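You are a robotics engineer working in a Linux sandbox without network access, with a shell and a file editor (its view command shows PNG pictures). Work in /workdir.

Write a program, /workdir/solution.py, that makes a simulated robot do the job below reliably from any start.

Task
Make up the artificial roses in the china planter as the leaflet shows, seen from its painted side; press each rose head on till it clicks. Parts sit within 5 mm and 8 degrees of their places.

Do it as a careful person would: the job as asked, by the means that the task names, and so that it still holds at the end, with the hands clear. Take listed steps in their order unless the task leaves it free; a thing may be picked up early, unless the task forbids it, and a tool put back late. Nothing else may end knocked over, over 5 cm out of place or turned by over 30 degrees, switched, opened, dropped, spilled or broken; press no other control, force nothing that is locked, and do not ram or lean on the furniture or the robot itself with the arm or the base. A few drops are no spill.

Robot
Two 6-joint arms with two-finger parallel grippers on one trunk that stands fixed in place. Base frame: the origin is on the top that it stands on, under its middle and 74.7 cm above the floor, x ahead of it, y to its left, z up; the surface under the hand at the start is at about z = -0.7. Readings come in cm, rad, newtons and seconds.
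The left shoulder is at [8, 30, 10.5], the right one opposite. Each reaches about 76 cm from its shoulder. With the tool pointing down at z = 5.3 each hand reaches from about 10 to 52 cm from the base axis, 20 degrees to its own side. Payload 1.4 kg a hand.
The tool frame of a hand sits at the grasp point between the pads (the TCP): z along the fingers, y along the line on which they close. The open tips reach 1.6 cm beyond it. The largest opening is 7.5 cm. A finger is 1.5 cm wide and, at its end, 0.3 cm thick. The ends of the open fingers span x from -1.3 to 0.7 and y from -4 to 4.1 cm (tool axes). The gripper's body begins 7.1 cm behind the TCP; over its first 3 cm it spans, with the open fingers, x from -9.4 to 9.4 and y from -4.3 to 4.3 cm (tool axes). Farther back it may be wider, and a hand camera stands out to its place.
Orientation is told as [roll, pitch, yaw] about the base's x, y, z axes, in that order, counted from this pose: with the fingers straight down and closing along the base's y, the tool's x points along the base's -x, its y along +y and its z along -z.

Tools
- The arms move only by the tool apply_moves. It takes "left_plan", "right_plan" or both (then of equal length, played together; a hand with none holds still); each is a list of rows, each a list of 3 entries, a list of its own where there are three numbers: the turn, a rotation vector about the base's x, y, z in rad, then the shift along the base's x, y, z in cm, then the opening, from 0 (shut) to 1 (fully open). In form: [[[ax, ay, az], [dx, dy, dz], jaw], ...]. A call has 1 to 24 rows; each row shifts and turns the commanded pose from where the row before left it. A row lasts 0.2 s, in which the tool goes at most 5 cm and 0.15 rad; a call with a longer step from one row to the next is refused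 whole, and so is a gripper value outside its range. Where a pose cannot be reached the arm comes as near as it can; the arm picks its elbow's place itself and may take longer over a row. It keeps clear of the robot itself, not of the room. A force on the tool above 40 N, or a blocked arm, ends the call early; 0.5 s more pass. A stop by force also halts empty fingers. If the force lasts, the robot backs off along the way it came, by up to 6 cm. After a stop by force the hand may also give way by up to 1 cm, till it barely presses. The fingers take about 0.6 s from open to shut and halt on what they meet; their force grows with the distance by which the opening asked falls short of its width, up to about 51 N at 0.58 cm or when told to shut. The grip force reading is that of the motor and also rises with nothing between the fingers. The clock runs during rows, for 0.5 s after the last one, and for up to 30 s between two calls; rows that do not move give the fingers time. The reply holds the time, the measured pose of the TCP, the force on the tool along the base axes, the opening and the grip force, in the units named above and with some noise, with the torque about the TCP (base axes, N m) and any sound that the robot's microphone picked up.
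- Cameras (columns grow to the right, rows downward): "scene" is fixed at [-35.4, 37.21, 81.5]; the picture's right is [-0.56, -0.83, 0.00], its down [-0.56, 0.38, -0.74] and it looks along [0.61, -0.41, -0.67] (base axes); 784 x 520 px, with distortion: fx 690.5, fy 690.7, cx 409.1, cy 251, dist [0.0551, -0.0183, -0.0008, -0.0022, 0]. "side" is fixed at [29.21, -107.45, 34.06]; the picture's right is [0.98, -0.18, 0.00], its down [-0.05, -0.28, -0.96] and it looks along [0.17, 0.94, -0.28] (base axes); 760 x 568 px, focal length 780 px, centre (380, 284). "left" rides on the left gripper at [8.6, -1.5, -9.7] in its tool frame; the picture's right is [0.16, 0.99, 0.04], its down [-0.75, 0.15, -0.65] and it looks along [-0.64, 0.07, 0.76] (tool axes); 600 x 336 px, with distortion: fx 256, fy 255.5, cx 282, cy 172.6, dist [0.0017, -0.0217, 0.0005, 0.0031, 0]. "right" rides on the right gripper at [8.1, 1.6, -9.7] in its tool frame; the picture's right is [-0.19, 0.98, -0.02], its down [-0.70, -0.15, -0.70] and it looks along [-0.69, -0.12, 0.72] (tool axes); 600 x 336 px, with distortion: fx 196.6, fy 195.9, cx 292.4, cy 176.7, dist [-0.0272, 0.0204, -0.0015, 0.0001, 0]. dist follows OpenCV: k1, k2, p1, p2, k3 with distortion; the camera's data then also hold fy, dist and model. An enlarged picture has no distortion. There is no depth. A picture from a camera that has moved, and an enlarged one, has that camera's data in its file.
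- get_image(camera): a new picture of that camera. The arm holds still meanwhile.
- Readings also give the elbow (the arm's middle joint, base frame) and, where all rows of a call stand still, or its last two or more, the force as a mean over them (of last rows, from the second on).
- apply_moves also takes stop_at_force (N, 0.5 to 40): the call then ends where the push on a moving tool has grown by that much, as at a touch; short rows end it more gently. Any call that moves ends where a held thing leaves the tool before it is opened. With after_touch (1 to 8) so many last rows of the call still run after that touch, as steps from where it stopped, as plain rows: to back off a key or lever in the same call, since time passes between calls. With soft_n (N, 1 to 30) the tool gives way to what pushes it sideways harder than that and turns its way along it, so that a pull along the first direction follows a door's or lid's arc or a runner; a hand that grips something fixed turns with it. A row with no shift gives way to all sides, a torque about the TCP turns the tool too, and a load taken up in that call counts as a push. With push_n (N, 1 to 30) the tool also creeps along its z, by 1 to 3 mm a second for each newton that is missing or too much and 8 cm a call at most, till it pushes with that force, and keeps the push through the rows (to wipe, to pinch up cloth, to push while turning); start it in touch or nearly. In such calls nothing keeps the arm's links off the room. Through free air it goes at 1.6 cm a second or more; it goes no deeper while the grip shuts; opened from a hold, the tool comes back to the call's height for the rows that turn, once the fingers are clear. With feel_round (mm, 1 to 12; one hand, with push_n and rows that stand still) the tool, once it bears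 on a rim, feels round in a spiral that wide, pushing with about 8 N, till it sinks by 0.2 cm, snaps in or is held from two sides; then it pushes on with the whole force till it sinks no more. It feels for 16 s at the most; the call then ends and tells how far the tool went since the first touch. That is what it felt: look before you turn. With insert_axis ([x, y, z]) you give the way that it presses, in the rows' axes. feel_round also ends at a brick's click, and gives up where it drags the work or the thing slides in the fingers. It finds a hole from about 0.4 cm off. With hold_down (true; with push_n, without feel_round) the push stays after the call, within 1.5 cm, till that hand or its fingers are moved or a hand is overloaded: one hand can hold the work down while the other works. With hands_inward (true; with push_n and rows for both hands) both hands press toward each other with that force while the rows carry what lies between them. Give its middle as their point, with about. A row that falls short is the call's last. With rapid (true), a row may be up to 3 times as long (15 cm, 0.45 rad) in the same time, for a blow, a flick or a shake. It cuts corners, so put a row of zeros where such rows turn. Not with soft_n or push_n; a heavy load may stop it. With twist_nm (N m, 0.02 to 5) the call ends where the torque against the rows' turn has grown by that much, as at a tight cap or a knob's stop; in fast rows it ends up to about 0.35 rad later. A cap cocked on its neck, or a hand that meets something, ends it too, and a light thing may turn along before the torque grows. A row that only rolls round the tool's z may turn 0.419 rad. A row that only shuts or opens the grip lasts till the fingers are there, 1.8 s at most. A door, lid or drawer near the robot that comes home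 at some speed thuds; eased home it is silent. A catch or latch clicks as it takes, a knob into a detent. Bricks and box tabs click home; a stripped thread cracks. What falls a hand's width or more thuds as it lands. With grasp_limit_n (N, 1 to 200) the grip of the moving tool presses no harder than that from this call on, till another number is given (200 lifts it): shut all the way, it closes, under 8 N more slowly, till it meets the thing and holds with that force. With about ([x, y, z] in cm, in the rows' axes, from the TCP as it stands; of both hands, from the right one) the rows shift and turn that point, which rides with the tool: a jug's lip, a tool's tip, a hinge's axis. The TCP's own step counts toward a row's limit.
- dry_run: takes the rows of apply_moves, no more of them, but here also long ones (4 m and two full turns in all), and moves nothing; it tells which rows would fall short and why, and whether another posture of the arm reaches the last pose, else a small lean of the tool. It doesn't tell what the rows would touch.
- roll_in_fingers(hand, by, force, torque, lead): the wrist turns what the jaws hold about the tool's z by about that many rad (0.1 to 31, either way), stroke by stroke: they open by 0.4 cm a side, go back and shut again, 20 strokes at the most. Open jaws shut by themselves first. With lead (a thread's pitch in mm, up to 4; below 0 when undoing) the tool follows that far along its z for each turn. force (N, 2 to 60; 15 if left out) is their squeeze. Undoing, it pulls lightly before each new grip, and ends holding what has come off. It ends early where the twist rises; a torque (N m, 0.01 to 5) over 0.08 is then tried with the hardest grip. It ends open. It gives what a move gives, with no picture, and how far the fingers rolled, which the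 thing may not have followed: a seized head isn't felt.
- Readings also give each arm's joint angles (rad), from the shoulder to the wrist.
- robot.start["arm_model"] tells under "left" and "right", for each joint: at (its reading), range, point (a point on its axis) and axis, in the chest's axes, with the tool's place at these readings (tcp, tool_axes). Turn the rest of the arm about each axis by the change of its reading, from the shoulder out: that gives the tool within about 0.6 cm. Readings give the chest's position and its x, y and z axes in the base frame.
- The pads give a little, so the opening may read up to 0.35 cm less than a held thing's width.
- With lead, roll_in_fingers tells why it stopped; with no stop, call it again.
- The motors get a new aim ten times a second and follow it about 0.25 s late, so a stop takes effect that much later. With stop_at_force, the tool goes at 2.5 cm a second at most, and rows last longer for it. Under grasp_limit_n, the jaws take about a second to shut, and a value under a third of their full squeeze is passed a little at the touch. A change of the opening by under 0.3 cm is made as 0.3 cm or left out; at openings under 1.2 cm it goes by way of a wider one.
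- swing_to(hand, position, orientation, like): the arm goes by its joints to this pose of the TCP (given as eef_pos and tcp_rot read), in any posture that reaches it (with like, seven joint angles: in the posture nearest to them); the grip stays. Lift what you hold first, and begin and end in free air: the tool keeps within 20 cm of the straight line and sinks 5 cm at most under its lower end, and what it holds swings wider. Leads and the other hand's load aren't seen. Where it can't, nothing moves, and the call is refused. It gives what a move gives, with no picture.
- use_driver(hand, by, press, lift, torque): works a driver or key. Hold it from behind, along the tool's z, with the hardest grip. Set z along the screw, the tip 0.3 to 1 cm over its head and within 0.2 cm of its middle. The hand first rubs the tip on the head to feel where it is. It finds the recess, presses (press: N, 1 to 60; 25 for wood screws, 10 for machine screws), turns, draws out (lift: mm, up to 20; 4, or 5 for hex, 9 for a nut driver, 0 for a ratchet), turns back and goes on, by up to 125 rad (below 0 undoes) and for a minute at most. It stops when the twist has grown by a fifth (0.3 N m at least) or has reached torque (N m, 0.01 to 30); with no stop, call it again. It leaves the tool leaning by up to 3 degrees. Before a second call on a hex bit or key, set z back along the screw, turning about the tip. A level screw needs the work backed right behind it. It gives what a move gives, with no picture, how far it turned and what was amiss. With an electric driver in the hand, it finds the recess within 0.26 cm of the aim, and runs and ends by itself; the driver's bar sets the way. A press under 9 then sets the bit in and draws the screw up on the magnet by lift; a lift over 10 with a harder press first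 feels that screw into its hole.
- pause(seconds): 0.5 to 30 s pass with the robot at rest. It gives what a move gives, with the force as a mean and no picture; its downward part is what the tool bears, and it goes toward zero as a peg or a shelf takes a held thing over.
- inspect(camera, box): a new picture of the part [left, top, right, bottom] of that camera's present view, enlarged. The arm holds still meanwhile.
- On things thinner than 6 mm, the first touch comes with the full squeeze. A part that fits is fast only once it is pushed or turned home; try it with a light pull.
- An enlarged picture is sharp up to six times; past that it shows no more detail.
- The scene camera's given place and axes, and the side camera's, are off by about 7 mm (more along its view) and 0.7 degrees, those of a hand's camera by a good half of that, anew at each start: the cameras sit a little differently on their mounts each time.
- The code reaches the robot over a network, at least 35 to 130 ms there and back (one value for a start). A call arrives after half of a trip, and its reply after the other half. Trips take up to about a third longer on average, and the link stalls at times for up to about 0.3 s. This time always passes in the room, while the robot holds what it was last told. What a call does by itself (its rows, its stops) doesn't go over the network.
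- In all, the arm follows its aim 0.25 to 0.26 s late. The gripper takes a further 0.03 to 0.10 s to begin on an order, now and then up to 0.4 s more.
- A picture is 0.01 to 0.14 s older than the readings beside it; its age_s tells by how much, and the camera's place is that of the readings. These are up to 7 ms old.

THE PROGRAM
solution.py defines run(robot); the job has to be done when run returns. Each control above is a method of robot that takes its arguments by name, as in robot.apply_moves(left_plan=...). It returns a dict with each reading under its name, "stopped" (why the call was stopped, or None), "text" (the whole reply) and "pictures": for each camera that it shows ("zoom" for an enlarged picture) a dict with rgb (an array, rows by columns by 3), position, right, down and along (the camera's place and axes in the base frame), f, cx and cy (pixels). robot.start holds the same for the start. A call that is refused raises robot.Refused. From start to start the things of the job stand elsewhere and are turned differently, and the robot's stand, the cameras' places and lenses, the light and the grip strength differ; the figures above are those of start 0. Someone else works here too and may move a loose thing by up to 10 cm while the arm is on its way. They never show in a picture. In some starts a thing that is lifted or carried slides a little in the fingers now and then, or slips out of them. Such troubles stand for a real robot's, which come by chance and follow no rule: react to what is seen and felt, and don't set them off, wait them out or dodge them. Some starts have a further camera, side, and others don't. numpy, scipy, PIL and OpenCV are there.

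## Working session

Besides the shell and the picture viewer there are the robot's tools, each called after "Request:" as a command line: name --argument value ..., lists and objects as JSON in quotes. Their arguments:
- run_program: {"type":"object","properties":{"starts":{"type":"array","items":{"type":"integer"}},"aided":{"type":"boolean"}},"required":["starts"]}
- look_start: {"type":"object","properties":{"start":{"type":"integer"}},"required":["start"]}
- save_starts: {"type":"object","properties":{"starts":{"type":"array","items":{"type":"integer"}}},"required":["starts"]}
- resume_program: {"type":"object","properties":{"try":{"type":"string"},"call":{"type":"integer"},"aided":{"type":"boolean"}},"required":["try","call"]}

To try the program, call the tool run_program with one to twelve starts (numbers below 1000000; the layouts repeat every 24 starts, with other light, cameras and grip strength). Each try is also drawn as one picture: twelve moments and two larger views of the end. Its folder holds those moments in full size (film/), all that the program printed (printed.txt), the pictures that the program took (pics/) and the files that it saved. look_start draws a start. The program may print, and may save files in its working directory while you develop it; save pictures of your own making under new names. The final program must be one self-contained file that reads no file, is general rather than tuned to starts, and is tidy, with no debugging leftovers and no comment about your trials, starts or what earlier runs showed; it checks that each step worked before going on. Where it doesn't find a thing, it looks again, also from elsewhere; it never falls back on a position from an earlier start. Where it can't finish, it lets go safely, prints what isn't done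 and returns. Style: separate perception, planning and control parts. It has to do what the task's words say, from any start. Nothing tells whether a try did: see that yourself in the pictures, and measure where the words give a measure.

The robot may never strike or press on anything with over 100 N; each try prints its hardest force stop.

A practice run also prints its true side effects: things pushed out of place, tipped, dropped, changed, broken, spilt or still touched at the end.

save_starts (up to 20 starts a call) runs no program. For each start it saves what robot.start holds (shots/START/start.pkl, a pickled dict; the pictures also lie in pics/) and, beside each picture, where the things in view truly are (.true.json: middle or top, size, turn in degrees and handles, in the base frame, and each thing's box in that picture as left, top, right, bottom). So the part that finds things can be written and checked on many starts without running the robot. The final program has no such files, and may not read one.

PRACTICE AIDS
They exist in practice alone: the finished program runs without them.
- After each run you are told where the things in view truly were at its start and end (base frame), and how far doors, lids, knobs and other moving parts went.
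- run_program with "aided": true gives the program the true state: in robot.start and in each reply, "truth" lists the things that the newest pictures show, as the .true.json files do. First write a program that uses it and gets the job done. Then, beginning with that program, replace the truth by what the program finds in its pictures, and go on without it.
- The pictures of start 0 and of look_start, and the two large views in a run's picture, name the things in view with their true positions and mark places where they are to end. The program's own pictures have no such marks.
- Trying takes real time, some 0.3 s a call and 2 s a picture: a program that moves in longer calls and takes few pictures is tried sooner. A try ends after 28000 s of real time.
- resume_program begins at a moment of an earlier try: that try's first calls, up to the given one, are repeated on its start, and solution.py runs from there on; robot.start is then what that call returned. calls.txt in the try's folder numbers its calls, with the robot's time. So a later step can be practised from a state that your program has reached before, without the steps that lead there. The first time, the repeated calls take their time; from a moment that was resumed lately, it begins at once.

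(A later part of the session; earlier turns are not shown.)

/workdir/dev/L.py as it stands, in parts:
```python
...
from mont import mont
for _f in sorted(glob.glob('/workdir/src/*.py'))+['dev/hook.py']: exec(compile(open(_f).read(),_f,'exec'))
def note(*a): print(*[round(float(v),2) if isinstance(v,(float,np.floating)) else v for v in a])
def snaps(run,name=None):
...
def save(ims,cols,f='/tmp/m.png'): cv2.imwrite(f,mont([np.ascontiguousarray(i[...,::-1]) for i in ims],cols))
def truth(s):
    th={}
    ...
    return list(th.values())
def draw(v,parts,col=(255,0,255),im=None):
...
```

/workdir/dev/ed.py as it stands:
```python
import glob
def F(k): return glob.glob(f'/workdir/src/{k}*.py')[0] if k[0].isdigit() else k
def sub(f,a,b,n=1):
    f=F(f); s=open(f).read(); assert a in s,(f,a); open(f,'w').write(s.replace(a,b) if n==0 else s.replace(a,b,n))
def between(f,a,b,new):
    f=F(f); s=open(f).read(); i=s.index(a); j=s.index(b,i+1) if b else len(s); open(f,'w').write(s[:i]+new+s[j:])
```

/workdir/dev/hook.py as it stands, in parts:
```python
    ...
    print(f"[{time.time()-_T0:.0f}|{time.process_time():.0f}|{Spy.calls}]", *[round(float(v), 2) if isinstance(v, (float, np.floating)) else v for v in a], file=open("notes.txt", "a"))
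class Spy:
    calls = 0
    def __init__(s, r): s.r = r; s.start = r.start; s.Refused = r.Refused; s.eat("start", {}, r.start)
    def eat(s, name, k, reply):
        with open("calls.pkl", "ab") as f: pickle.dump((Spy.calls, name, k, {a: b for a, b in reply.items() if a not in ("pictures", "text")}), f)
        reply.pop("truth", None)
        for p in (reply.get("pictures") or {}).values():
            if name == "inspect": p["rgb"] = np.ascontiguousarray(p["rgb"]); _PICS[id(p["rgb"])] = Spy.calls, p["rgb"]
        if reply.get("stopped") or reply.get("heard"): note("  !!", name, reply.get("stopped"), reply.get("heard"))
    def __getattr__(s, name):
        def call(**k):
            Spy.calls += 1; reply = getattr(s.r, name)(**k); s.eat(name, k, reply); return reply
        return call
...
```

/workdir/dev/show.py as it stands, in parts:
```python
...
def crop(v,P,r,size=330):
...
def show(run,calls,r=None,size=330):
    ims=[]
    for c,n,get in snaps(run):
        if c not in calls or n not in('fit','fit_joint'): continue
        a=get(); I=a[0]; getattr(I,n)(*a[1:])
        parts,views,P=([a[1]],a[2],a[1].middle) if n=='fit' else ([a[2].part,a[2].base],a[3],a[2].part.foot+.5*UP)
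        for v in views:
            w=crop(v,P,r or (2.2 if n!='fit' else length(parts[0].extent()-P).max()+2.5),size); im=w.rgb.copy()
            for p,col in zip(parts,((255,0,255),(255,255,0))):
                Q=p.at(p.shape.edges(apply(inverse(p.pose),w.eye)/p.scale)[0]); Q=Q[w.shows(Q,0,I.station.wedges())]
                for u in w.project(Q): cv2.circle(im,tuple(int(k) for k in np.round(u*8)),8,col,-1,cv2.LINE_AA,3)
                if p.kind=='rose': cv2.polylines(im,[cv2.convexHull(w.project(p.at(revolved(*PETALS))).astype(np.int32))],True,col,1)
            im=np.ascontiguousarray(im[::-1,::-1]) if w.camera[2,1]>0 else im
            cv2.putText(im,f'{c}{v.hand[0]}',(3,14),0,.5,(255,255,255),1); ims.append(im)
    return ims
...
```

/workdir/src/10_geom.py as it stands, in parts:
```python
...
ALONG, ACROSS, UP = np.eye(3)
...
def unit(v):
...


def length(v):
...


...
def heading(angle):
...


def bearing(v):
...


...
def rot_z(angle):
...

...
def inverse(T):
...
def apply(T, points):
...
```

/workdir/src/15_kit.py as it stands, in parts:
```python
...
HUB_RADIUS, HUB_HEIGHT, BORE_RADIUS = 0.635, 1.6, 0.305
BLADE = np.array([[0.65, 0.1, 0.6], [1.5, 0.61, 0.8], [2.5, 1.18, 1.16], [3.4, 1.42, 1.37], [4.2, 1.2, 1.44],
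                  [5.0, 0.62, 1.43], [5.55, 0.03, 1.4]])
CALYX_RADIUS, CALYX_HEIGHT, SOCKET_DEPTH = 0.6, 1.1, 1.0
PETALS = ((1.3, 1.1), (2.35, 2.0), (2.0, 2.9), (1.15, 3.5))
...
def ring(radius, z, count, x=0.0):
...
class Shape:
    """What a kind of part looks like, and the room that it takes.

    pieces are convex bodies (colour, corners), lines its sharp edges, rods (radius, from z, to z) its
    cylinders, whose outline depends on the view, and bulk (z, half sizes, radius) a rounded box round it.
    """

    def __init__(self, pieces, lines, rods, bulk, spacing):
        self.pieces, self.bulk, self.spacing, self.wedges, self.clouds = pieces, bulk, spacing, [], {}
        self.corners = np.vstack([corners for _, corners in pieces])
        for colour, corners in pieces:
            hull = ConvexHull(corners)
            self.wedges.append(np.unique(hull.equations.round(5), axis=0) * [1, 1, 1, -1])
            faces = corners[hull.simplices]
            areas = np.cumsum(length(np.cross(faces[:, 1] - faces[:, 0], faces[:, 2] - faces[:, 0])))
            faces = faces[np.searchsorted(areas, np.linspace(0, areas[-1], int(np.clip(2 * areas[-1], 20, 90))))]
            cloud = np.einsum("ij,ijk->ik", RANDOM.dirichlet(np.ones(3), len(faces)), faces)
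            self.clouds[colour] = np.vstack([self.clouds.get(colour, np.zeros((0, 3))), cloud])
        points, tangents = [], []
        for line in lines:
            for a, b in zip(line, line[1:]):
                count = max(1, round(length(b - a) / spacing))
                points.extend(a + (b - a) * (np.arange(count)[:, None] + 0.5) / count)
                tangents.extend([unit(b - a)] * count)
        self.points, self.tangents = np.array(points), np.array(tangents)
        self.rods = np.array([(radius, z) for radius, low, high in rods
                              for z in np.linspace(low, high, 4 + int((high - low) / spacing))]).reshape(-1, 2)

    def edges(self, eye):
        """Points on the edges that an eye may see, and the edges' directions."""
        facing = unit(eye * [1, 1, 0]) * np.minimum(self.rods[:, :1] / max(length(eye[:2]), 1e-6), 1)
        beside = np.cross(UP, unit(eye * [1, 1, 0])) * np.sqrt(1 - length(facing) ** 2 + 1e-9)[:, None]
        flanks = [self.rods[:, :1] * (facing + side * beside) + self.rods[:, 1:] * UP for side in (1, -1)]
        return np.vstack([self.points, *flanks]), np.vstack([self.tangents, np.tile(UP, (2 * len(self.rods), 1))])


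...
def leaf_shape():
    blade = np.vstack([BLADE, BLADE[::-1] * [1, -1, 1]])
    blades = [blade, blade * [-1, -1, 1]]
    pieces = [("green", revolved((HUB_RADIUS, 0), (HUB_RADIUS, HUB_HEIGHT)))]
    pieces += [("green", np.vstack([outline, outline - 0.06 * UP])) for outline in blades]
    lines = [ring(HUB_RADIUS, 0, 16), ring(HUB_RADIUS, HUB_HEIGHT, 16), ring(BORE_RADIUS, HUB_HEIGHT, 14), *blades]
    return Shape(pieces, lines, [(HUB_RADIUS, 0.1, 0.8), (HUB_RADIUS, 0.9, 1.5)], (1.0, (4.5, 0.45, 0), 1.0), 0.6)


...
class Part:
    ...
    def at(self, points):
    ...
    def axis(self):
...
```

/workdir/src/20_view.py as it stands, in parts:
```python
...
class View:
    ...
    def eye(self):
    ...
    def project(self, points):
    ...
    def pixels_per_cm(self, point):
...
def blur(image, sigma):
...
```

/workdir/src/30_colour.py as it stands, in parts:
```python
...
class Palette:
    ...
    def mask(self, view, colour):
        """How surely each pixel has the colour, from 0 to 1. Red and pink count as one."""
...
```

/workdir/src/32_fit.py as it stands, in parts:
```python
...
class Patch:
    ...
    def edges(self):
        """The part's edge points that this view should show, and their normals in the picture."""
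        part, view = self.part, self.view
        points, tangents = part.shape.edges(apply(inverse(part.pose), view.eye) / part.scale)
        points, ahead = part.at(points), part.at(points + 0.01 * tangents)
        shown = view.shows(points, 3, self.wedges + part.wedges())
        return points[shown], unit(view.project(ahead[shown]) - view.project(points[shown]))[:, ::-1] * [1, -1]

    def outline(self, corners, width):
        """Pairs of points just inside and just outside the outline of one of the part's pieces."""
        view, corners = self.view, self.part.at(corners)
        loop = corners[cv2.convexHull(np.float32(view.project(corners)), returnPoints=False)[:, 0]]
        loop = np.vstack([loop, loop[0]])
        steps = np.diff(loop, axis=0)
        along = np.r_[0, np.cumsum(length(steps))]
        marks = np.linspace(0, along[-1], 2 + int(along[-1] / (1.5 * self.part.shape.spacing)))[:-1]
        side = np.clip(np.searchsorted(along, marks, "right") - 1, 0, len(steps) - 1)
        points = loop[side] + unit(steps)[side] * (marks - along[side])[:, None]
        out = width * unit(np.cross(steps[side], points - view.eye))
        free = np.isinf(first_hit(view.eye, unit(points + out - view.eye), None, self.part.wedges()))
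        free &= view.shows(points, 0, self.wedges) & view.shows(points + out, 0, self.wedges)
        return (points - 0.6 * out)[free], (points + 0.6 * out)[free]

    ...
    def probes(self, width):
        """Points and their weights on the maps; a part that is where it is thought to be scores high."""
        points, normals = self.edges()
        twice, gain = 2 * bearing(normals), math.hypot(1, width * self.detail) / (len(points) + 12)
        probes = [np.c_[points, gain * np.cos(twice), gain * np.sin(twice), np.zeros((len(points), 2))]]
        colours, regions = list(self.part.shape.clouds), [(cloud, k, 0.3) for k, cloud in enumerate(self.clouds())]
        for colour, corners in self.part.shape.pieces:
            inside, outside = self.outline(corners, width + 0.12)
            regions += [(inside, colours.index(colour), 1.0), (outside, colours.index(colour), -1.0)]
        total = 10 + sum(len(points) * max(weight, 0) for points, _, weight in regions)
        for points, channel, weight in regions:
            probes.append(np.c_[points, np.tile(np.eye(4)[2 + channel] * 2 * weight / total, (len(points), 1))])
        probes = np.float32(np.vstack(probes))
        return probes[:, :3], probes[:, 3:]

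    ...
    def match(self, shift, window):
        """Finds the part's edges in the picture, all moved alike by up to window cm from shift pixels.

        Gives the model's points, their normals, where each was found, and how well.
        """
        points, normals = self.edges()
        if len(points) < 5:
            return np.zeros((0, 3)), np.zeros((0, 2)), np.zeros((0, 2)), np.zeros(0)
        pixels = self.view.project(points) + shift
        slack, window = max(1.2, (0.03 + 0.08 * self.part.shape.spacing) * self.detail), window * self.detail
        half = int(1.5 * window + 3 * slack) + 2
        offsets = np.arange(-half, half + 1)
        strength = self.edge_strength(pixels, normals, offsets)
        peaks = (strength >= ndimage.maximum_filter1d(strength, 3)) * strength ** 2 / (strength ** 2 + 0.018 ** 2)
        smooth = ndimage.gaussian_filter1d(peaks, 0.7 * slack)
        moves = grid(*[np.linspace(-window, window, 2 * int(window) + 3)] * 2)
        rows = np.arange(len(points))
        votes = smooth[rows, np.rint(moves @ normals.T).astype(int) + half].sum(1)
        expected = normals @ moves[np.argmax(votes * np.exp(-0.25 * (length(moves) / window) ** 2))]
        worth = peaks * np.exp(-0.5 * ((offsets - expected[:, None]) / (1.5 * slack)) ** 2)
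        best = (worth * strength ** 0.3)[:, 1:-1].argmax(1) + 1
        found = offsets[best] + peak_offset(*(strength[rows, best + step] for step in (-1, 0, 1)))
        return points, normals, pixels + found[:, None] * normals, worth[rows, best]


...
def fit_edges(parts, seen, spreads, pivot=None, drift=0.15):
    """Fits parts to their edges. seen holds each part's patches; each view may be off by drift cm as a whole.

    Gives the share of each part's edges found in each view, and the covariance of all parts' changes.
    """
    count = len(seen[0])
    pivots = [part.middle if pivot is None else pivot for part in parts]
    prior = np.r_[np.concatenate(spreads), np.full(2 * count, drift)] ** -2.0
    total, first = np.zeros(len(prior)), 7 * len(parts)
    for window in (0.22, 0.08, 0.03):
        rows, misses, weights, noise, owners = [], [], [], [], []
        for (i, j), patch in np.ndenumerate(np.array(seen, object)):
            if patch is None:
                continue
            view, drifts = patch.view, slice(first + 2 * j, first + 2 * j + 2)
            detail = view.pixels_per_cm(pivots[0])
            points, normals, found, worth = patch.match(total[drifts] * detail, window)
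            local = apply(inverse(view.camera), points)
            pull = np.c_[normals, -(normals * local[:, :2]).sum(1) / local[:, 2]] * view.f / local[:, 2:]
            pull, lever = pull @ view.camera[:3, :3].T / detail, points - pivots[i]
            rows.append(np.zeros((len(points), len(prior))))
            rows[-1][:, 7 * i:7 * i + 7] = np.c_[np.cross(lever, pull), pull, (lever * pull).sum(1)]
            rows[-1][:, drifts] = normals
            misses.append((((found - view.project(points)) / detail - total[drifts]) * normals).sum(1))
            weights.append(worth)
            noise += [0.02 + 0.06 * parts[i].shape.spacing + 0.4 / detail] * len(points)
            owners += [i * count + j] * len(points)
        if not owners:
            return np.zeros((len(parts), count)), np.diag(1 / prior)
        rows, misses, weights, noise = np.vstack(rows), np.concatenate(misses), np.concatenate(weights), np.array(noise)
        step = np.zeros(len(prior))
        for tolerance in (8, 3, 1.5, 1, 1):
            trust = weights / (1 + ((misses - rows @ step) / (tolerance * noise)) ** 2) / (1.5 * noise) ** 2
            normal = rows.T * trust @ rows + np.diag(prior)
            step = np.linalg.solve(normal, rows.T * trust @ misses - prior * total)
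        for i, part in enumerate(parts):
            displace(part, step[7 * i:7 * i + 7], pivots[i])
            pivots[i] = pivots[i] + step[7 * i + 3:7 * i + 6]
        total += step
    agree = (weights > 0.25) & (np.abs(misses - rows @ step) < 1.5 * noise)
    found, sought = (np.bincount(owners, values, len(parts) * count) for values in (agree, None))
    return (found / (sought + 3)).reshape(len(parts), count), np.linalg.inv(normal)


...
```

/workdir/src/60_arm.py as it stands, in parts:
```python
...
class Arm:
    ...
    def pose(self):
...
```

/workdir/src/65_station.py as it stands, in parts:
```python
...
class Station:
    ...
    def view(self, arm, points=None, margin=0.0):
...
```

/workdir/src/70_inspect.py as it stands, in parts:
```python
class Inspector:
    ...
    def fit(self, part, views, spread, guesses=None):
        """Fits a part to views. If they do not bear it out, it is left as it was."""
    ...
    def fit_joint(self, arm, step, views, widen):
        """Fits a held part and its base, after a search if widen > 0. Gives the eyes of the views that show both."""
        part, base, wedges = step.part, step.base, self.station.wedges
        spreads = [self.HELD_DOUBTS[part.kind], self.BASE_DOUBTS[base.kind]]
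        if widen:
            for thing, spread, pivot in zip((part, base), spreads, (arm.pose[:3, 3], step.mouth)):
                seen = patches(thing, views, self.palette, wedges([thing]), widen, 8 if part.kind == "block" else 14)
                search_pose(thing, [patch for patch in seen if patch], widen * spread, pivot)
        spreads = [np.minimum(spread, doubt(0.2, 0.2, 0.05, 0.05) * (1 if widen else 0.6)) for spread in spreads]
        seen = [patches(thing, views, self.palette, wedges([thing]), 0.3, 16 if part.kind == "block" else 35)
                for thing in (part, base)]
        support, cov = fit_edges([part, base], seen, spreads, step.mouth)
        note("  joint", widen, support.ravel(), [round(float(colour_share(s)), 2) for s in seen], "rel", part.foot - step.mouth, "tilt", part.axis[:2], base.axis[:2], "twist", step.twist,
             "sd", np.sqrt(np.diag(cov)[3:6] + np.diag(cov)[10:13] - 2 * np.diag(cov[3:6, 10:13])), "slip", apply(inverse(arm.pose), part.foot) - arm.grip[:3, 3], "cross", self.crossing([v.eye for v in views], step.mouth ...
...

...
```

View /tmp/m.png

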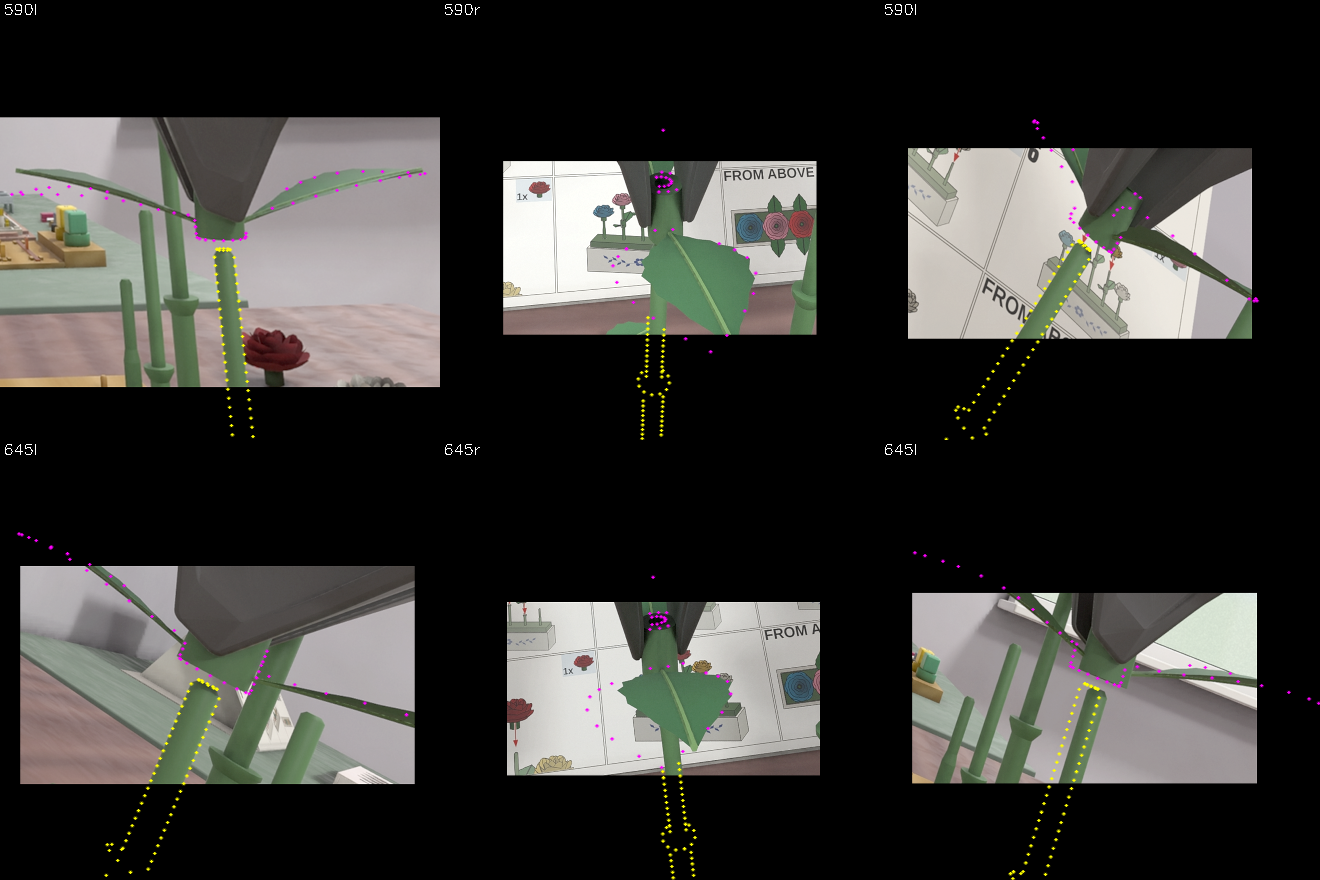

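```bash
cd /workdir; cat > /tmp/a.py <<'E'
exec(open('dev/show.py').read().split("if __name__")[0])
for s in range(0,12):
    print(s,[ (t['size']) for t in truth(s) if 'leaf pair' in t['name']][:1], [t['size'] for t in truth(s) if 'planter' in t['name']])
ims=[]
for run in ('028_start0','028_start2','028_start3'):
    n=0
    for c,name,get in snaps(run,'fit'):
        a=get()
        if a[1].kind=='leaf' and n<4 and (len(a[2])==1 or n<2):
            a[0].fit(*a[1:])
            for v in a[2]:
                w=crop(v,a[1].middle,6.5,440); ims.append(draw(w,[a[1]])[::-1,::-1]); n+=1
save(ims[:12],3)
E
python3 /tmp/a.py | cut -c1-200
```

```text
0 [[2.9, 11.1, 1.9]] [[26.5, 6.5, 5.7], [43.7, 20.0, 27.6]]
1 [[2.9, 11.4, 1.9]] [[27.3, 6.7, 5.9], [42.8, 19.6, 27.0]]
2 [[2.7, 10.5, 1.8]] [[25.1, 6.2, 5.4], [43.4, 19.9, 27.4]]
3 [[3.1, 11.9, 2.0]] [[28.5, 7.0, 6.2]]
4 [[2.8, 10.8, 1.8]] [[25.7, 6.3, 5.6]]
5 [[2.8, 10.8, 1.8]] [[25.8, 6.4, 5.6], [45.3, 20.8, 28.6]]
6 [[3.0, 11.8, 2.0]] [[28.2, 6.9, 6.1], [40.6, 18.6, 25.6]]
7 [[2.8, 10.8, 1.8]] [[25.9, 6.4, 5.6], [40.7, 18.7, 25.7]]
8 [[2.7, 10.4, 1.7]] [[24.8, 6.1, 5.4], [44.3, 20.3, 28.0]]
9 [[2.9, 11.3, 1.9]] [[27.1, 6.7, 5.9]]
10 [[3.0, 11.7, 1.9]] [[27.9, 6.9, 6.0], [41.0, 18.8, 25.9]]
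11 [[3.0, 11.6, 1.9]] [[27.8, 6.8, 6.0], [42.3, 19.4, 26.7]]
  place leaf [1.74 1.17 1.04 1.21] [0.86 0.8 ] 0.86 [14.61 14.24 -0.36] [-0.01  0.01]
  place leaf [1.6] [0.77] 0.89 [49.96  3.82 -0.48] [0.01 0.  ]
  place leaf [1.54] [0.81] 0.88 [14.31 14.51 -0.67] [-0.01  0.01]
  place leaf [1.71 1.17 1.02 0.99] [0.81 0.79] 0.87 [25.66 36.86  0.3 ] [ 0. -0.]
  place leaf [1.65] [0.77] 0.94 [17.88 14.58 -0.11] [-0.01  0.01]
  place leaf [1.56] [0.66] 0.92 [48.54  9.49  0.1 ] [-0.01 -0.  ]
  place leaf [1.68 1.01 0.89 1.04] [0.77 0.77] 0.89 [ 49.36 -10.24  -0.28] [ 0.01 -0.  ]
  place leaf [1.7] [0.8] 0.91 [18.89 -6.2  -0.55] [ 0.01 -0.01]
  place leaf [1.53] [0.71] 0.88 [25.71  9.7   0.51] [-0.01 -0.01]
```

View /tmp/m.png

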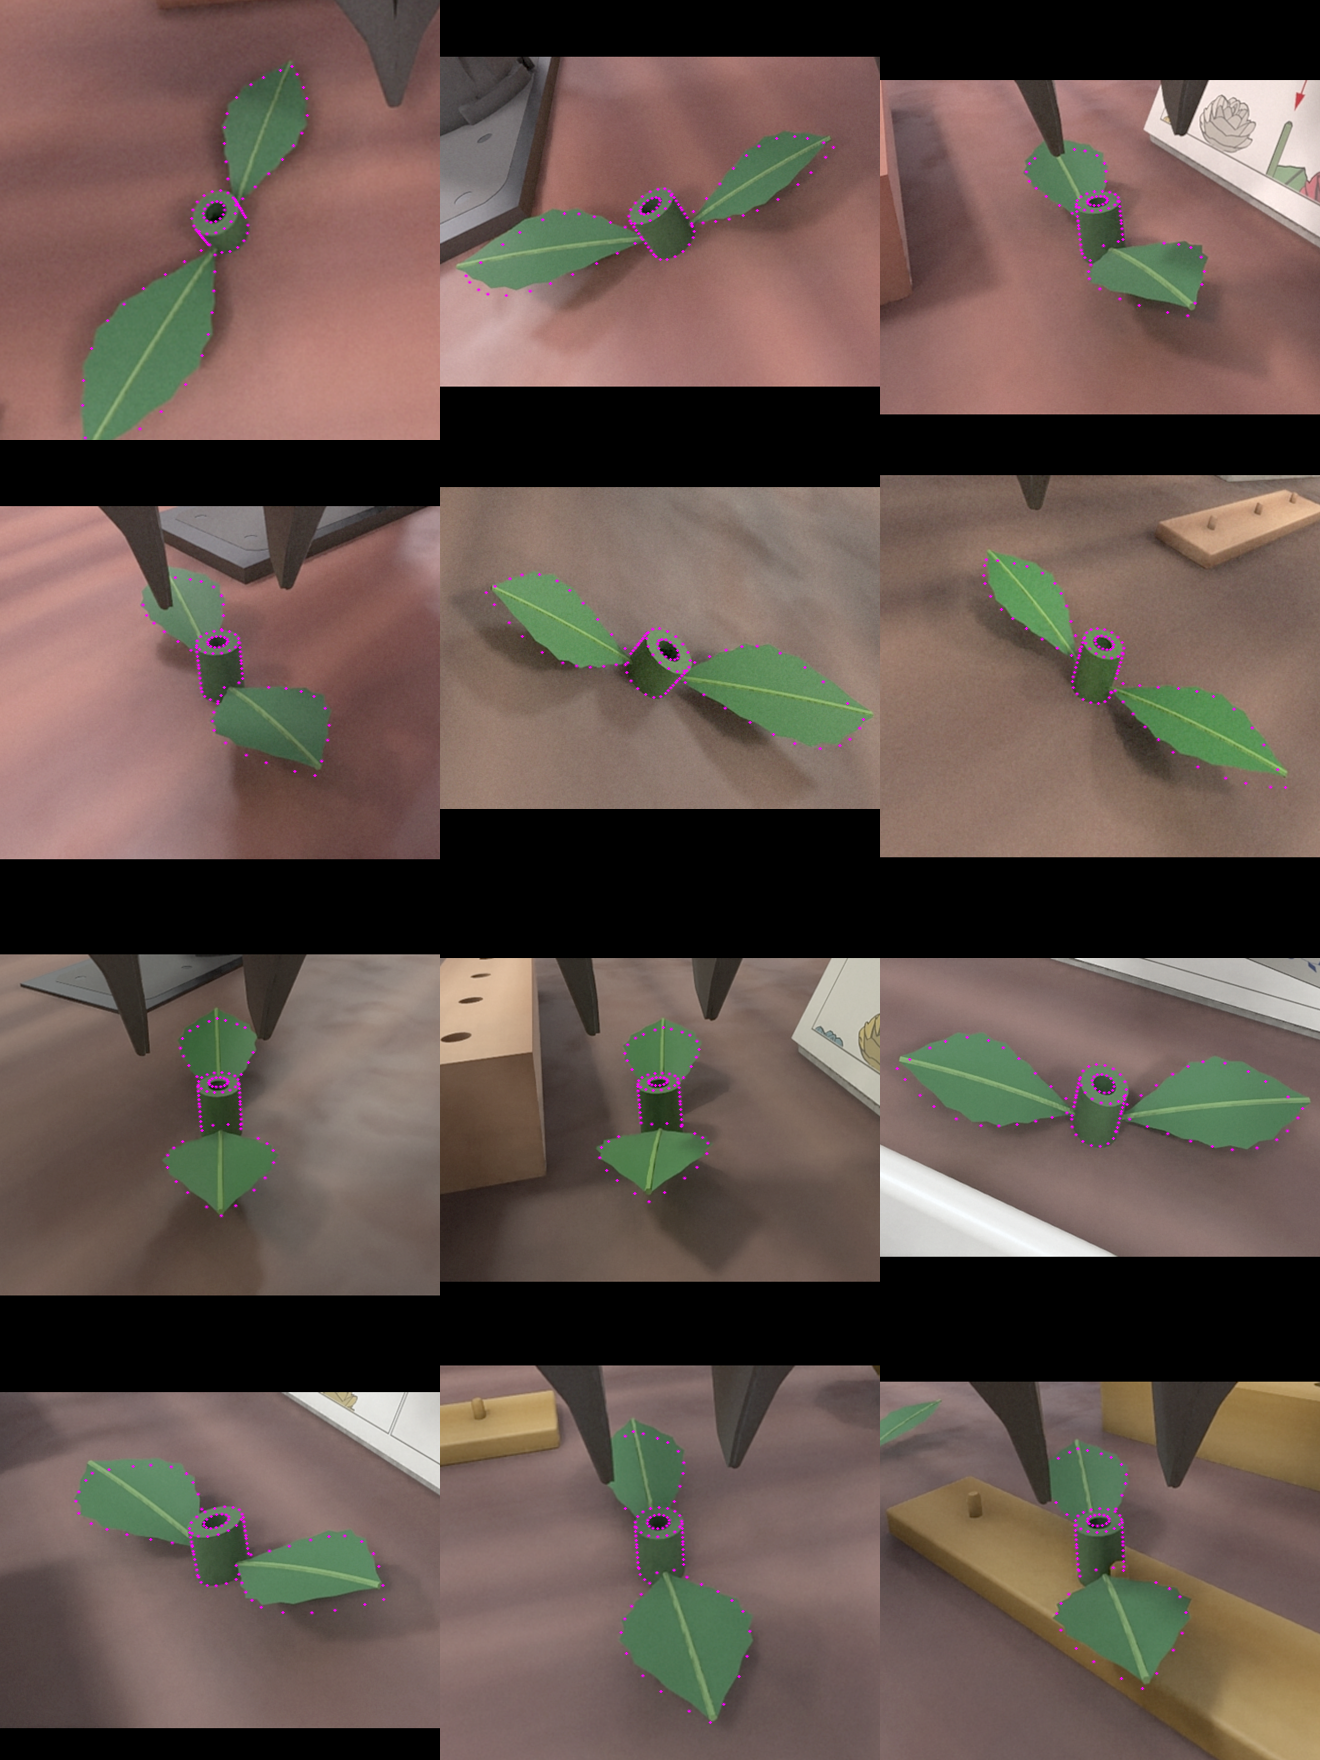

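```bash
cd /workdir; cat > /tmp/a.py <<'E'
exec(open('dev/show.py').read().split("if __name__")[0])
note=lambda *a:None
D=[]
for run in ('028_start0','028_start2','028_start3','028_start9'):
    for c,name,get in snaps(run,'fit'):
        if c>200: break
        a=get()
        if a[1].kind=='leaf' and len(a[2])==2 and a[0].fit(*a[1:]) and a[1].axis[2]>.99:
            p=a[1]; p.pose=pose(rot_z(bearing(p.pose[:3,0])),p.foot); V=[]
            for v in a[2]:
                m=a[0].palette.mask(v,'green')>.5
                sd=ndimage.distance_transform_edt(~m)-ndimage.distance_transform_edt(m)
                V.append((v,blur(sd,1)/v.pixels_per_cm(p.middle)))
            D.append((p,V))
print(len(D))
X=np.array([0.65,1.3,2.0,2.7,3.4,4.1,4.8,5.55])
x0=np.r_[np.interp(X,BLADE[:,0],BLADE[:,1]),np.interp(X,BLADE[:,0],BLADE[:,2])+np.linspace(0,1,8)**3*.35,np.zeros(len(D)*5)]
def pts(x):
    t=np.linspace(1,5.55,30); b=np.c_[t,np.interp(t,X,x[:8]),np.interp(t,X,x[8:16])]
    return np.vstack([b*[i,j,1] for i in(1,-1) for j in (1,-1)])
def hub(p,v):
    e=apply(inverse(p.pose),v.eye); b=bearing(e); 
    P=np.vstack([HUB_RADIUS*heading(b+np.linspace(-1.4,1.4,12)),HUB_RADIUS*heading(b+math.pi+np.linspace(-1.4,1.4,12))+UP*HUB_HEIGHT]); return P
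def res(x):
    R=[np.diff(x[8:16],3)*1.0, x[7:8]*2]
    for k,(p,V) in enumerate(D):
        d=x[16+5*k:21+5*k]; R.append(d[1:]*.1)
        for j,(v,sd) in enumerate(V):
            P=np.vstack([p.at(pts(x)@rot_z(d[0]).T),p.at(hub(p,v)),p.at(hub(p,v))]); u=v.project(P)+d[1+2*j:3+2*j]*v.pixels_per_cm(p.middle)
            R.append(ndimage.map_coordinates(sd,u[:,::-1].T,order=1,mode='nearest'))
    return np.concatenate(R)
r=least_squares(res,x0,loss='cauchy',f_scale=.05,diff_step=None,jac=lambda x:np.array([(res(x+.005*e)-res(x-.005*e))/.01 for e in np.eye(len(x))]).T,max_nfev=25)
print(np.c_[X,r.x[:8],r.x[8:16]],np.median(np.abs(res(x0))),np.median(np.abs(r.fun)))
E
python3 /tmp/a.py | cut -c1-200
```

```text
12
[[0.65 0.04 0.4 ]
 [1.3  0.45 0.7 ]
 [2.   0.91 1.02]
 [2.7  1.28 1.3 ]
 [3.4  1.4  1.51]
 [4.1  1.18 1.65]
 [4.8  0.67 1.73]
 [5.55 0.05 1.76]] 0.05631599998515607 0.022884371071573713
```

```bash
cd /workdir; python3 - <<'E'
exec(open('dev/ed.py').read())
between('15','BLADE = ','CALYX_RADIUS','''BLADE = np.array([[0.65, 0.05, 0.42], [1.3, 0.45, 0.7], [2.0, 0.91, 1.02], [2.7, 1.28, 1.3], [3.4, 1.4, 1.51],
                  [4.1, 1.18, 1.65], [4.8, 0.67, 1.73], [5.55, 0.05, 1.76]])
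''')
sub('15','''    pieces are convex bodies (colour, corners), lines its sharp edges, rods (radius, from z, to z) its
    cylinders, whose outline depends on the view, and bulk (z, half sizes, radius) a rounded box round it.
    """

    def __init__(self, pieces, lines, rods, bulk, spacing):''','''    pieces are convex bodies (colour, corners), lines its sharp edges, rods (radius, from z, to z) its
    cylinders, whose outline depends on the view, and bulk (z, half sizes, radius) a rounded box round it.
    Edges are looked for every spacing cm; ragged ones less often, and less strictly.
    """

    def __init__(self, pieces, lines, rods, bulk, spacing, ragged=()):''')
sub('15','''        for line in lines:
            for a, b in zip(line, line[1:]):
                count = max(1, round(length(b - a) / spacing))
                points.extend(a + (b - a) * (np.arange(count)[:, None] + 0.5) / count)
                tangents.extend([unit(b - a)] * count)''','''        for line, step in [(line, spacing) for line in lines] + [(line, 0.6) for line in ragged]:
            for a, b in zip(line, line[1:]):
                count = max(1, round(length(b - a) / step))
                points.extend(a + (b - a) * (np.arange(count)[:, None] + 0.5) / count)
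                tangents.extend([step * unit(b - a)] * count)''')
sub('15','''"""Points on the edges that an eye may see, and the edges' directions."""''','''"""Points on the edges that an eye may see, and from each the step along its edge to the next."""''')
sub('15','''        return np.vstack([self.points, *flanks]), np.vstack([self.tangents, np.tile(UP, (2 * len(self.rods), 1))])''','''        upward = np.tile(self.spacing * UP, (2 * len(self.rods), 1))
        return np.vstack([self.points, *flanks]), np.vstack([self.tangents, upward])''')
sub('15','''    lines = [ring(HUB_RADIUS, 0, 16), ring(HUB_RADIUS, HUB_HEIGHT, 16), ring(BORE_RADIUS, HUB_HEIGHT, 14), *blades]
    return Shape(pieces, lines, [(HUB_RADIUS, 0.1, 0.8), (HUB_RADIUS, 0.9, 1.5)], (1.0, (4.5, 0.45, 0), 1.0), 0.6)''','''    lines = [ring(HUB_RADIUS, 0, 30), ring(HUB_RADIUS, HUB_HEIGHT, 20), ring(BORE_RADIUS, HUB_HEIGHT, 14)]
    rods = [(HUB_RADIUS, 0.05, 0.25), (HUB_RADIUS, 0.3, 0.55), (HUB_RADIUS, 0.65, 1.5)]
    return Shape(pieces, lines, rods, (1.0, (4.5, 0.45, 0), 1.0), 0.2, blades)''')
sub('32','''"""The part's edge points that this view should show, and their normals in the picture."""''','''"""The part's edge points that this view should show, their normals in the picture, and their spacing."""''')
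sub('32','''        return points[shown], unit(view.project(ahead[shown]) - view.project(points[shown]))[:, ::-1] * [1, -1]''','''        along = unit(view.project(ahead[shown]) - view.project(points[shown]))
        return points[shown], along[:, ::-1] * [1, -1], length(tangents[shown])''')
sub('32','''        points, normals = self.edges()
        twice''','''        points, normals, _ = self.edges()
        twice''')
sub('32','''        Gives the model's points, their normals, where each was found, and how well.
        """
        points, normals = self.edges()
        if len(points) < 5:
            return np.zeros((0, 3)), np.zeros((0, 2)), np.zeros((0, 2)), np.zeros(0)''','''        Gives the model's points, their normals, where each was found, how well, and its likely error.
        """
        points, normals, spacing = self.edges()
        if len(points) < 5:
            return np.zeros((0, 3)), np.zeros((0, 2)), np.zeros((0, 2)), np.zeros(0), np.zeros(0)''')
sub('32','''        slack, window = max(1.2, (0.03 + 0.08 * self.part.shape.spacing) * self.detail), window * self.detail
        half = int(1.5 * window + 3 * slack) + 2''','''        slack, window = np.maximum((0.03 + 0.08 * spacing) * self.detail, 1.2), window * self.detail
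        half = int(1.5 * window + 3 * slack.max()) + 2''')
sub('32','0.7 * slack)','0.7 * slack.min())')
sub('32','(1.5 * slack)) ** 2)','(1.5 * slack[:, None])) ** 2)')
sub('32','''        return points, normals, pixels + found[:, None] * normals, worth[rows, best]''','''        noise = 0.02 + 0.06 * spacing + 0.4 / self.detail
        return points, normals, pixels + found[:, None] * normals, worth[rows, best], noise''')
sub('32','points, normals, found, worth = patch','points, normals, found, worth, errors = patch')
sub('32','noise += [0.02 + 0.06 * parts[i].shape.spacing + 0.4 / detail] * len(points)','noise.extend(errors)')
sub('32','for window in (0.22, 0.08, 0.03):','for window in (0.35, 0.18, 0.07, 0.03):')
sub('32','2 + int(along[-1] / (1.5 * self.part.shape.spacing))','2 + int(along[-1] / max(1.5 * self.part.shape.spacing, 0.06 * min(along[-1], 15)))')
sub('70','''support.ravel(), [round''','''support.ravel(), [round''')
# overlay with the per-view drift
sub('32','''    agree = (weights > 0.25)''','''    note_drift(seen, total[first:].reshape(-1, 2), pivots[0])
    agree = (weights > 0.25)''')
sub('dev/hook.py','class Spy:','''DRIFT = {}
def note_drift(seen, drifts, pivot):
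    for row in seen:
        for p, d in zip(row, drifts):
            if p: DRIFT[p.view.camera.tobytes()] = d
class Spy:''')
sub('dev/show.py',"im=w.rgb.copy()","im=w.rgb.copy(); w.centre=w.centre+DRIFT.get(v.camera.tobytes(),0)*w.pixels_per_cm(P)")
E
grep -n "edges()" src/*.py; for r in 0 2 3; do grep -A8 "take leaf\|TROUBLE the leaf" runs/028_start$r/notes.txt | grep "joint 0" | awk -F'[]|[]' '{printf "%s,",$4}'; echo; done;  R=1.6 S=330 python3 dev/show.py 028_start3:510,534,563,590,645 | cut -c1-220
```

```text
src/32_fit.py:41:        shown = view.shows(points, 3, self.wedges + part.wedges())
src/32_fit.py:56:        free = np.isinf(first_hit(view.eye, unit(points + out - view.eye), None, self.part.wedges()))
src/32_fit.py:62:        return [cloud[self.view.shows(cloud, 0, self.wedges + self.part.wedges())] for cloud in clouds]
src/32_fit.py:66:        points, normals, _ = self.edges()
src/32_fit.py:100:        points, normals, spacing = self.edges()
src/65_station.py:41:        return [wedge for part in self.parts if part not in without for wedge in part.wedges()]
src/70_inspect.py:54:                shown, middle = view.shows(face, 2, station.wedges()), face.mean(0)
509,532,573,639,641,711,715,
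464,487,537,559,586,607,661,664,688,747,
508,510,534,563,588,590,643,645,688,711,740,764,845,871,877,918,
  joint 0 [0.8  0.65 0.7  0.87 0.   0.86] [0.58, 0.81] rel [-0.16 -0.05  0.39] tilt [0.03 0.01] [-0. -0.] twist 0.01 sd [0.03 0.03 0.02] slip [ 0.1  -0.05 -0.06] cross 0.99
  joint 0 [0.82 0.53 0.88 0.82] [0.5, 0.88] rel [-0.03 -0.11  0.44] tilt [-0.04 -0.01] [-0.01 -0.  ] twist 0.0 sd [0.04 0.06 0.03] slip [ 0.01 -0.06 -0.  ] cross 0.99
  joint 0 [0.79 0.59 0.89 0.84] [0.48, 0.88] rel [ 0.02 -0.09  0.53] tilt [-0.03  0.01] [-0.01 -0.  ] twist 0.0 sd [0.03 0.05 0.03] slip [-0.01 -0.06 -0.07] cross 0.99
  joint 0 [0.85 0.57 0.49 0.86 0.75 0.84] [0.54, 0.77] rel [0.02 0.03 0.35] tilt [-0.01 -0.  ] [-0.  0.] twist -0.01 sd [0.03 0.04 0.02] slip [-0.02 -0.03  0.03] cross 0.99
  joint 0 [0.87 0.53 0.63 0.74 0.75 0.86] [0.33, 0.37] rel [-0.02 -0.02  0.23] tilt [ 0.   -0.01] [-0.    0.01] twist -0.0 sd [0.02 0.05 0.03] slip [ 0.07 -0.01  0.01] cross 0.97
```

View /tmp/m.png

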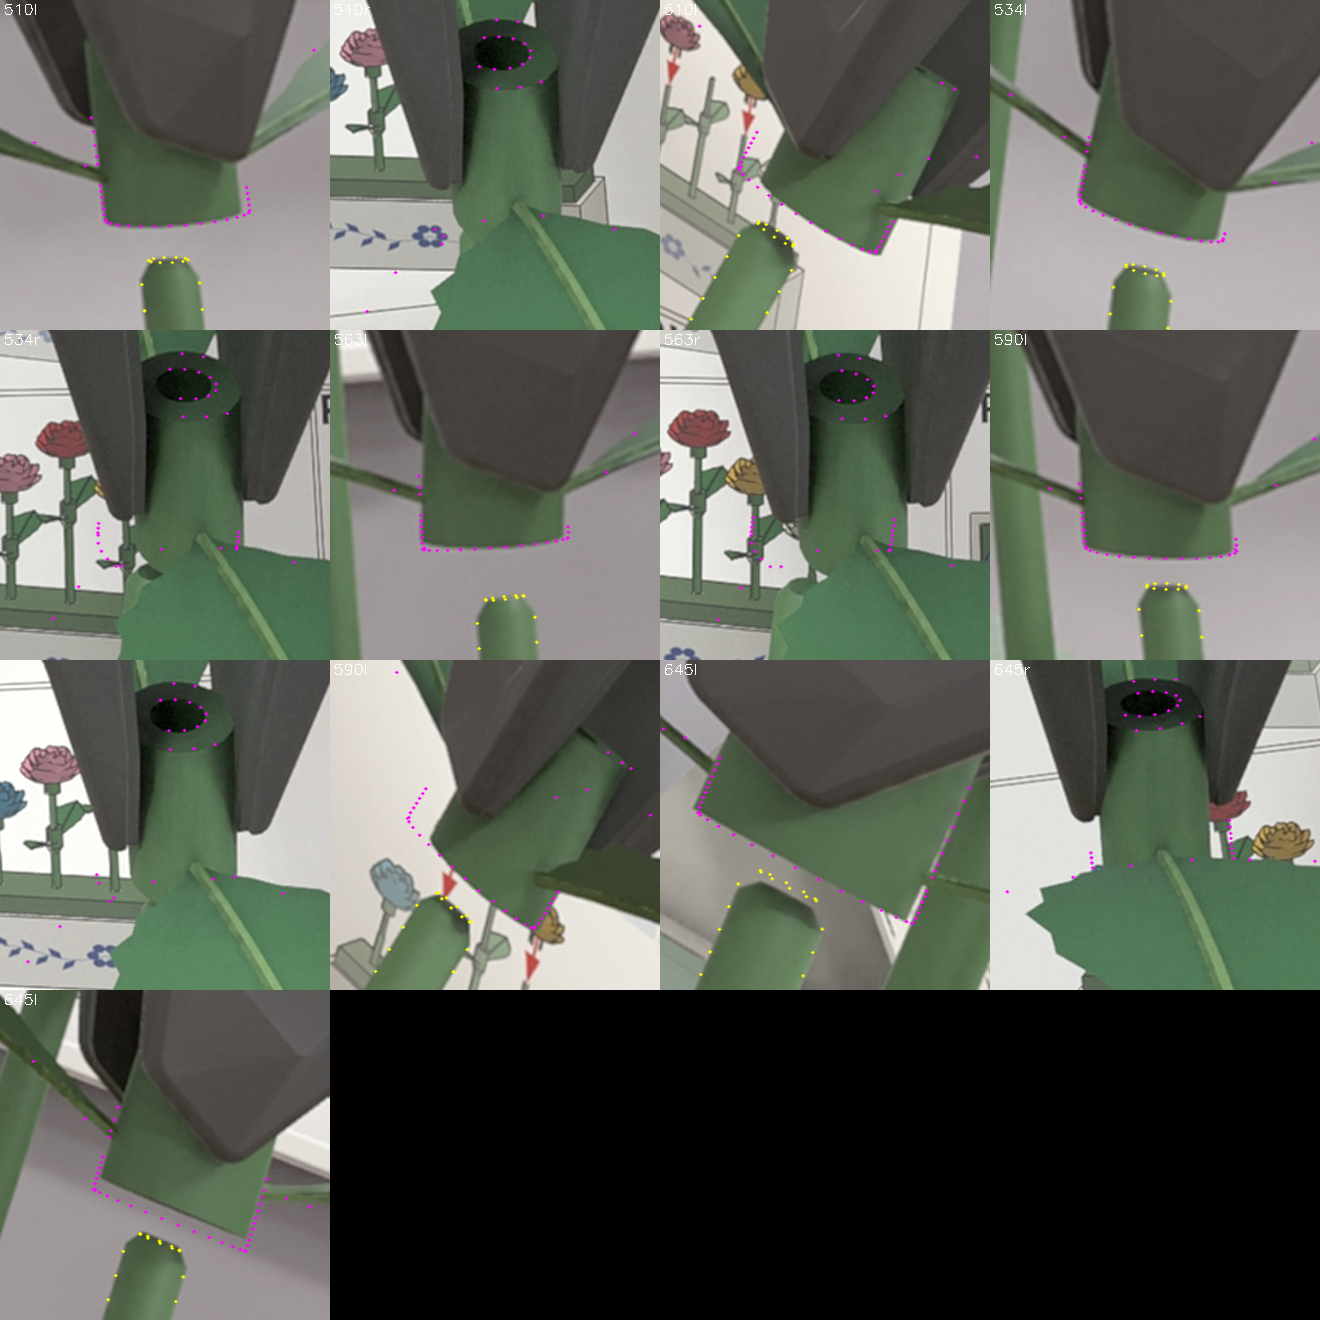

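```bash
cd /workdir; grep -A9 "take .* rose" runs/028_start3/notes.txt | grep "joint 0\|grip" | cut -c1-100; grep -A9 "take .* stem" runs/028_start3/notes.txt | grep "joint 0\|grip" | cut -c1-100 | head -4; grep -A4 "take leaf" runs/028_start[02]/notes.txt | grep "grip" | cut -c1-120
```

```text
[432|53|237]   grip [-0.02  0.07  0.05] 3.82 [-3.   0.6  0.4]
[475|55|265]   grip [0.03 0.09 0.12] 0.47 [-0.7 -1.1  0.1]
[1596|81|948]   grip [-0.   -0.03  0.03] 3.85 [-1.   1.1  0.3]
[1622|81|960]   joint 0 [0.62 0.88 0.81 0.92] [0.97, 0.79] rel [-0.11  0.1   0.49] tilt [0.02 0.01] 
[1624|81|963]   joint 0 [0.69 0.88 0.83 0.92] [0.93, 0.8] rel [-0.03 -0.03  0.5 ] tilt [0.03 0.  ] [
[1665|82|985]   grip [ 0.05  0.02 -0.05] 3.77 [ 0.5 -0.4  1. ]
[1690|82|997]   joint 0 [0.89 0.83 0.81 0.85] [0.91, 0.73] rel [ 0.01 -0.11  0.43] tilt [0.01 0.01] 
[1743|83|1026]   grip [-0.01 -0.02  0.09] 3.85 [-0.2 -0.3 -0.2]
[1770|83|1039]   joint 0 [0.68 0.83 0.83 0.76] [0.92, 0.93] rel [ 0.05 -0.29  0.39] tilt [-0.  0.] [
[1773|83|1042]   joint 0 [0.64 0.79 0.83 0.74] [0.95, 0.78] rel [-0.02 -0.04  0.38] tilt [-0.01  0. 
[1818|84|1067]   grip [-0.01 -0.02 -0.09] 3.85 [ 0.8 -0.1  0.1]
[1844|85|1079]   joint 0 [0.71 0.83 0.86 0.85] [0.95, 0.92] rel [-0.05  0.17  0.36] tilt [ 0. -0.] [
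[1846|85|1082]   joint 0 [0.78 0.82 0.86 0.81] [0.97, 0.99] rel [-0.   0.1  0.4] tilt [-0.01 -0.01] 
[1891|85|1102]   grip [-0.1   0.01 -0.01] 3.85 [-0.1  0.5  0.2]
[1913|85|1114]   joint 0 [0.63 0.88 0.84 0.84] [1.0, 0.86] rel [-0.06  0.1   0.5 ] tilt [-0.   -0.01
[475|55|265]   grip [0.03 0.09 0.12] 0.47 [-0.7 -1.1  0.1]
[506|56|279]   joint 0 [0.84 0.88 0.97 0.  ] [0.91, 0.5] rel [-0.   -0.05  0.39] tilt [-0.02 -0.  ] 
[513|56|281]   joint 0 [0.82 0.88 0.9  0.97 0.   0.95] [0.84, 0.47] rel [-0.   -0.01  0.34] tilt [-0
[550|58|310]   grip [ 0.06 -0.   -0.02] 0.44 [-1.4  0.6 -0.2]
runs/028_start0/notes.txt-[817|62|493]   grip [ 0.03  0.08 -0.03] 0.9 [-0.4 -0.9  1.8]
runs/028_start0/notes.txt-[940|63|561]   grip [ 0.04  0.02 -0.01] 0.83 [0.4 0.1 0.4]
runs/028_start0/notes.txt-[1077|66|623]   grip [-0.05  0.02  0.07] 0.9 [-0.8 -1.  -0.9]
runs/028_start0/notes.txt-[1152|69|672]   grip [-0.02 -0.01 -0.03] 0.86 [-1.5  0.6  0.3]
runs/028_start0/notes.txt-[1189|70|696]   grip [-0.05  0.01 -0.07] 0.9 [0.1 0.6 1.7]
runs/028_start2/notes.txt-[711|58|448]   grip [ 0.02 -0.07  0.01] 0.81 [-0.4 -1.3 -0.1]
runs/028_start2/notes.txt-[840|60|523]   grip [-0.11 -0.15 -0.25] 0.78 [1.4 0.6 0.6]
runs/028_start2/notes.txt-[1108|66|650]   grip [-0.06 -0.04 -0.07] 0.81 [ 0.9  0.6 -0.1]
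runs/028_start2/notes.txt-[1279|69|734]   grip [-0.03 -0.05 -0.04] 0.81 [ 0.1  0.2 -0.2]
```

```bash
cd /workdir; R=3.2 S=330 python3 dev/show.py 028_start3:963,1042,1114,279 | cut -c1-120
```

```text
  joint 0 [0.82 0.89 0.97 0.  ] [0.94, 0.48] rel [-0.   -0.03  0.32] tilt [-0.02 -0.  ] [-0.02 -0.  ] twist 0.0 sd [0.04
  joint 0 [0.85 0.88 0.81 0.92] [0.93, 0.9] rel [-0.02 -0.01  0.49] tilt [0.03 0.01] [0.   0.01] twist 0.0 sd [0.04 0.04
  joint 0 [0.68 0.79 0.83 0.74] [0.98, 0.86] rel [-0.02 -0.04  0.38] tilt [-0.01  0.  ] [-0.   -0.01] twist 0.0 sd [0.04
  joint 0 [0.63 0.88 0.84 0.84] [1.0, 0.9] rel [-0.06  0.1   0.5 ] tilt [-0.   -0.01] [-0.01 -0.01] twist 0.0 sd [0.05 0
```

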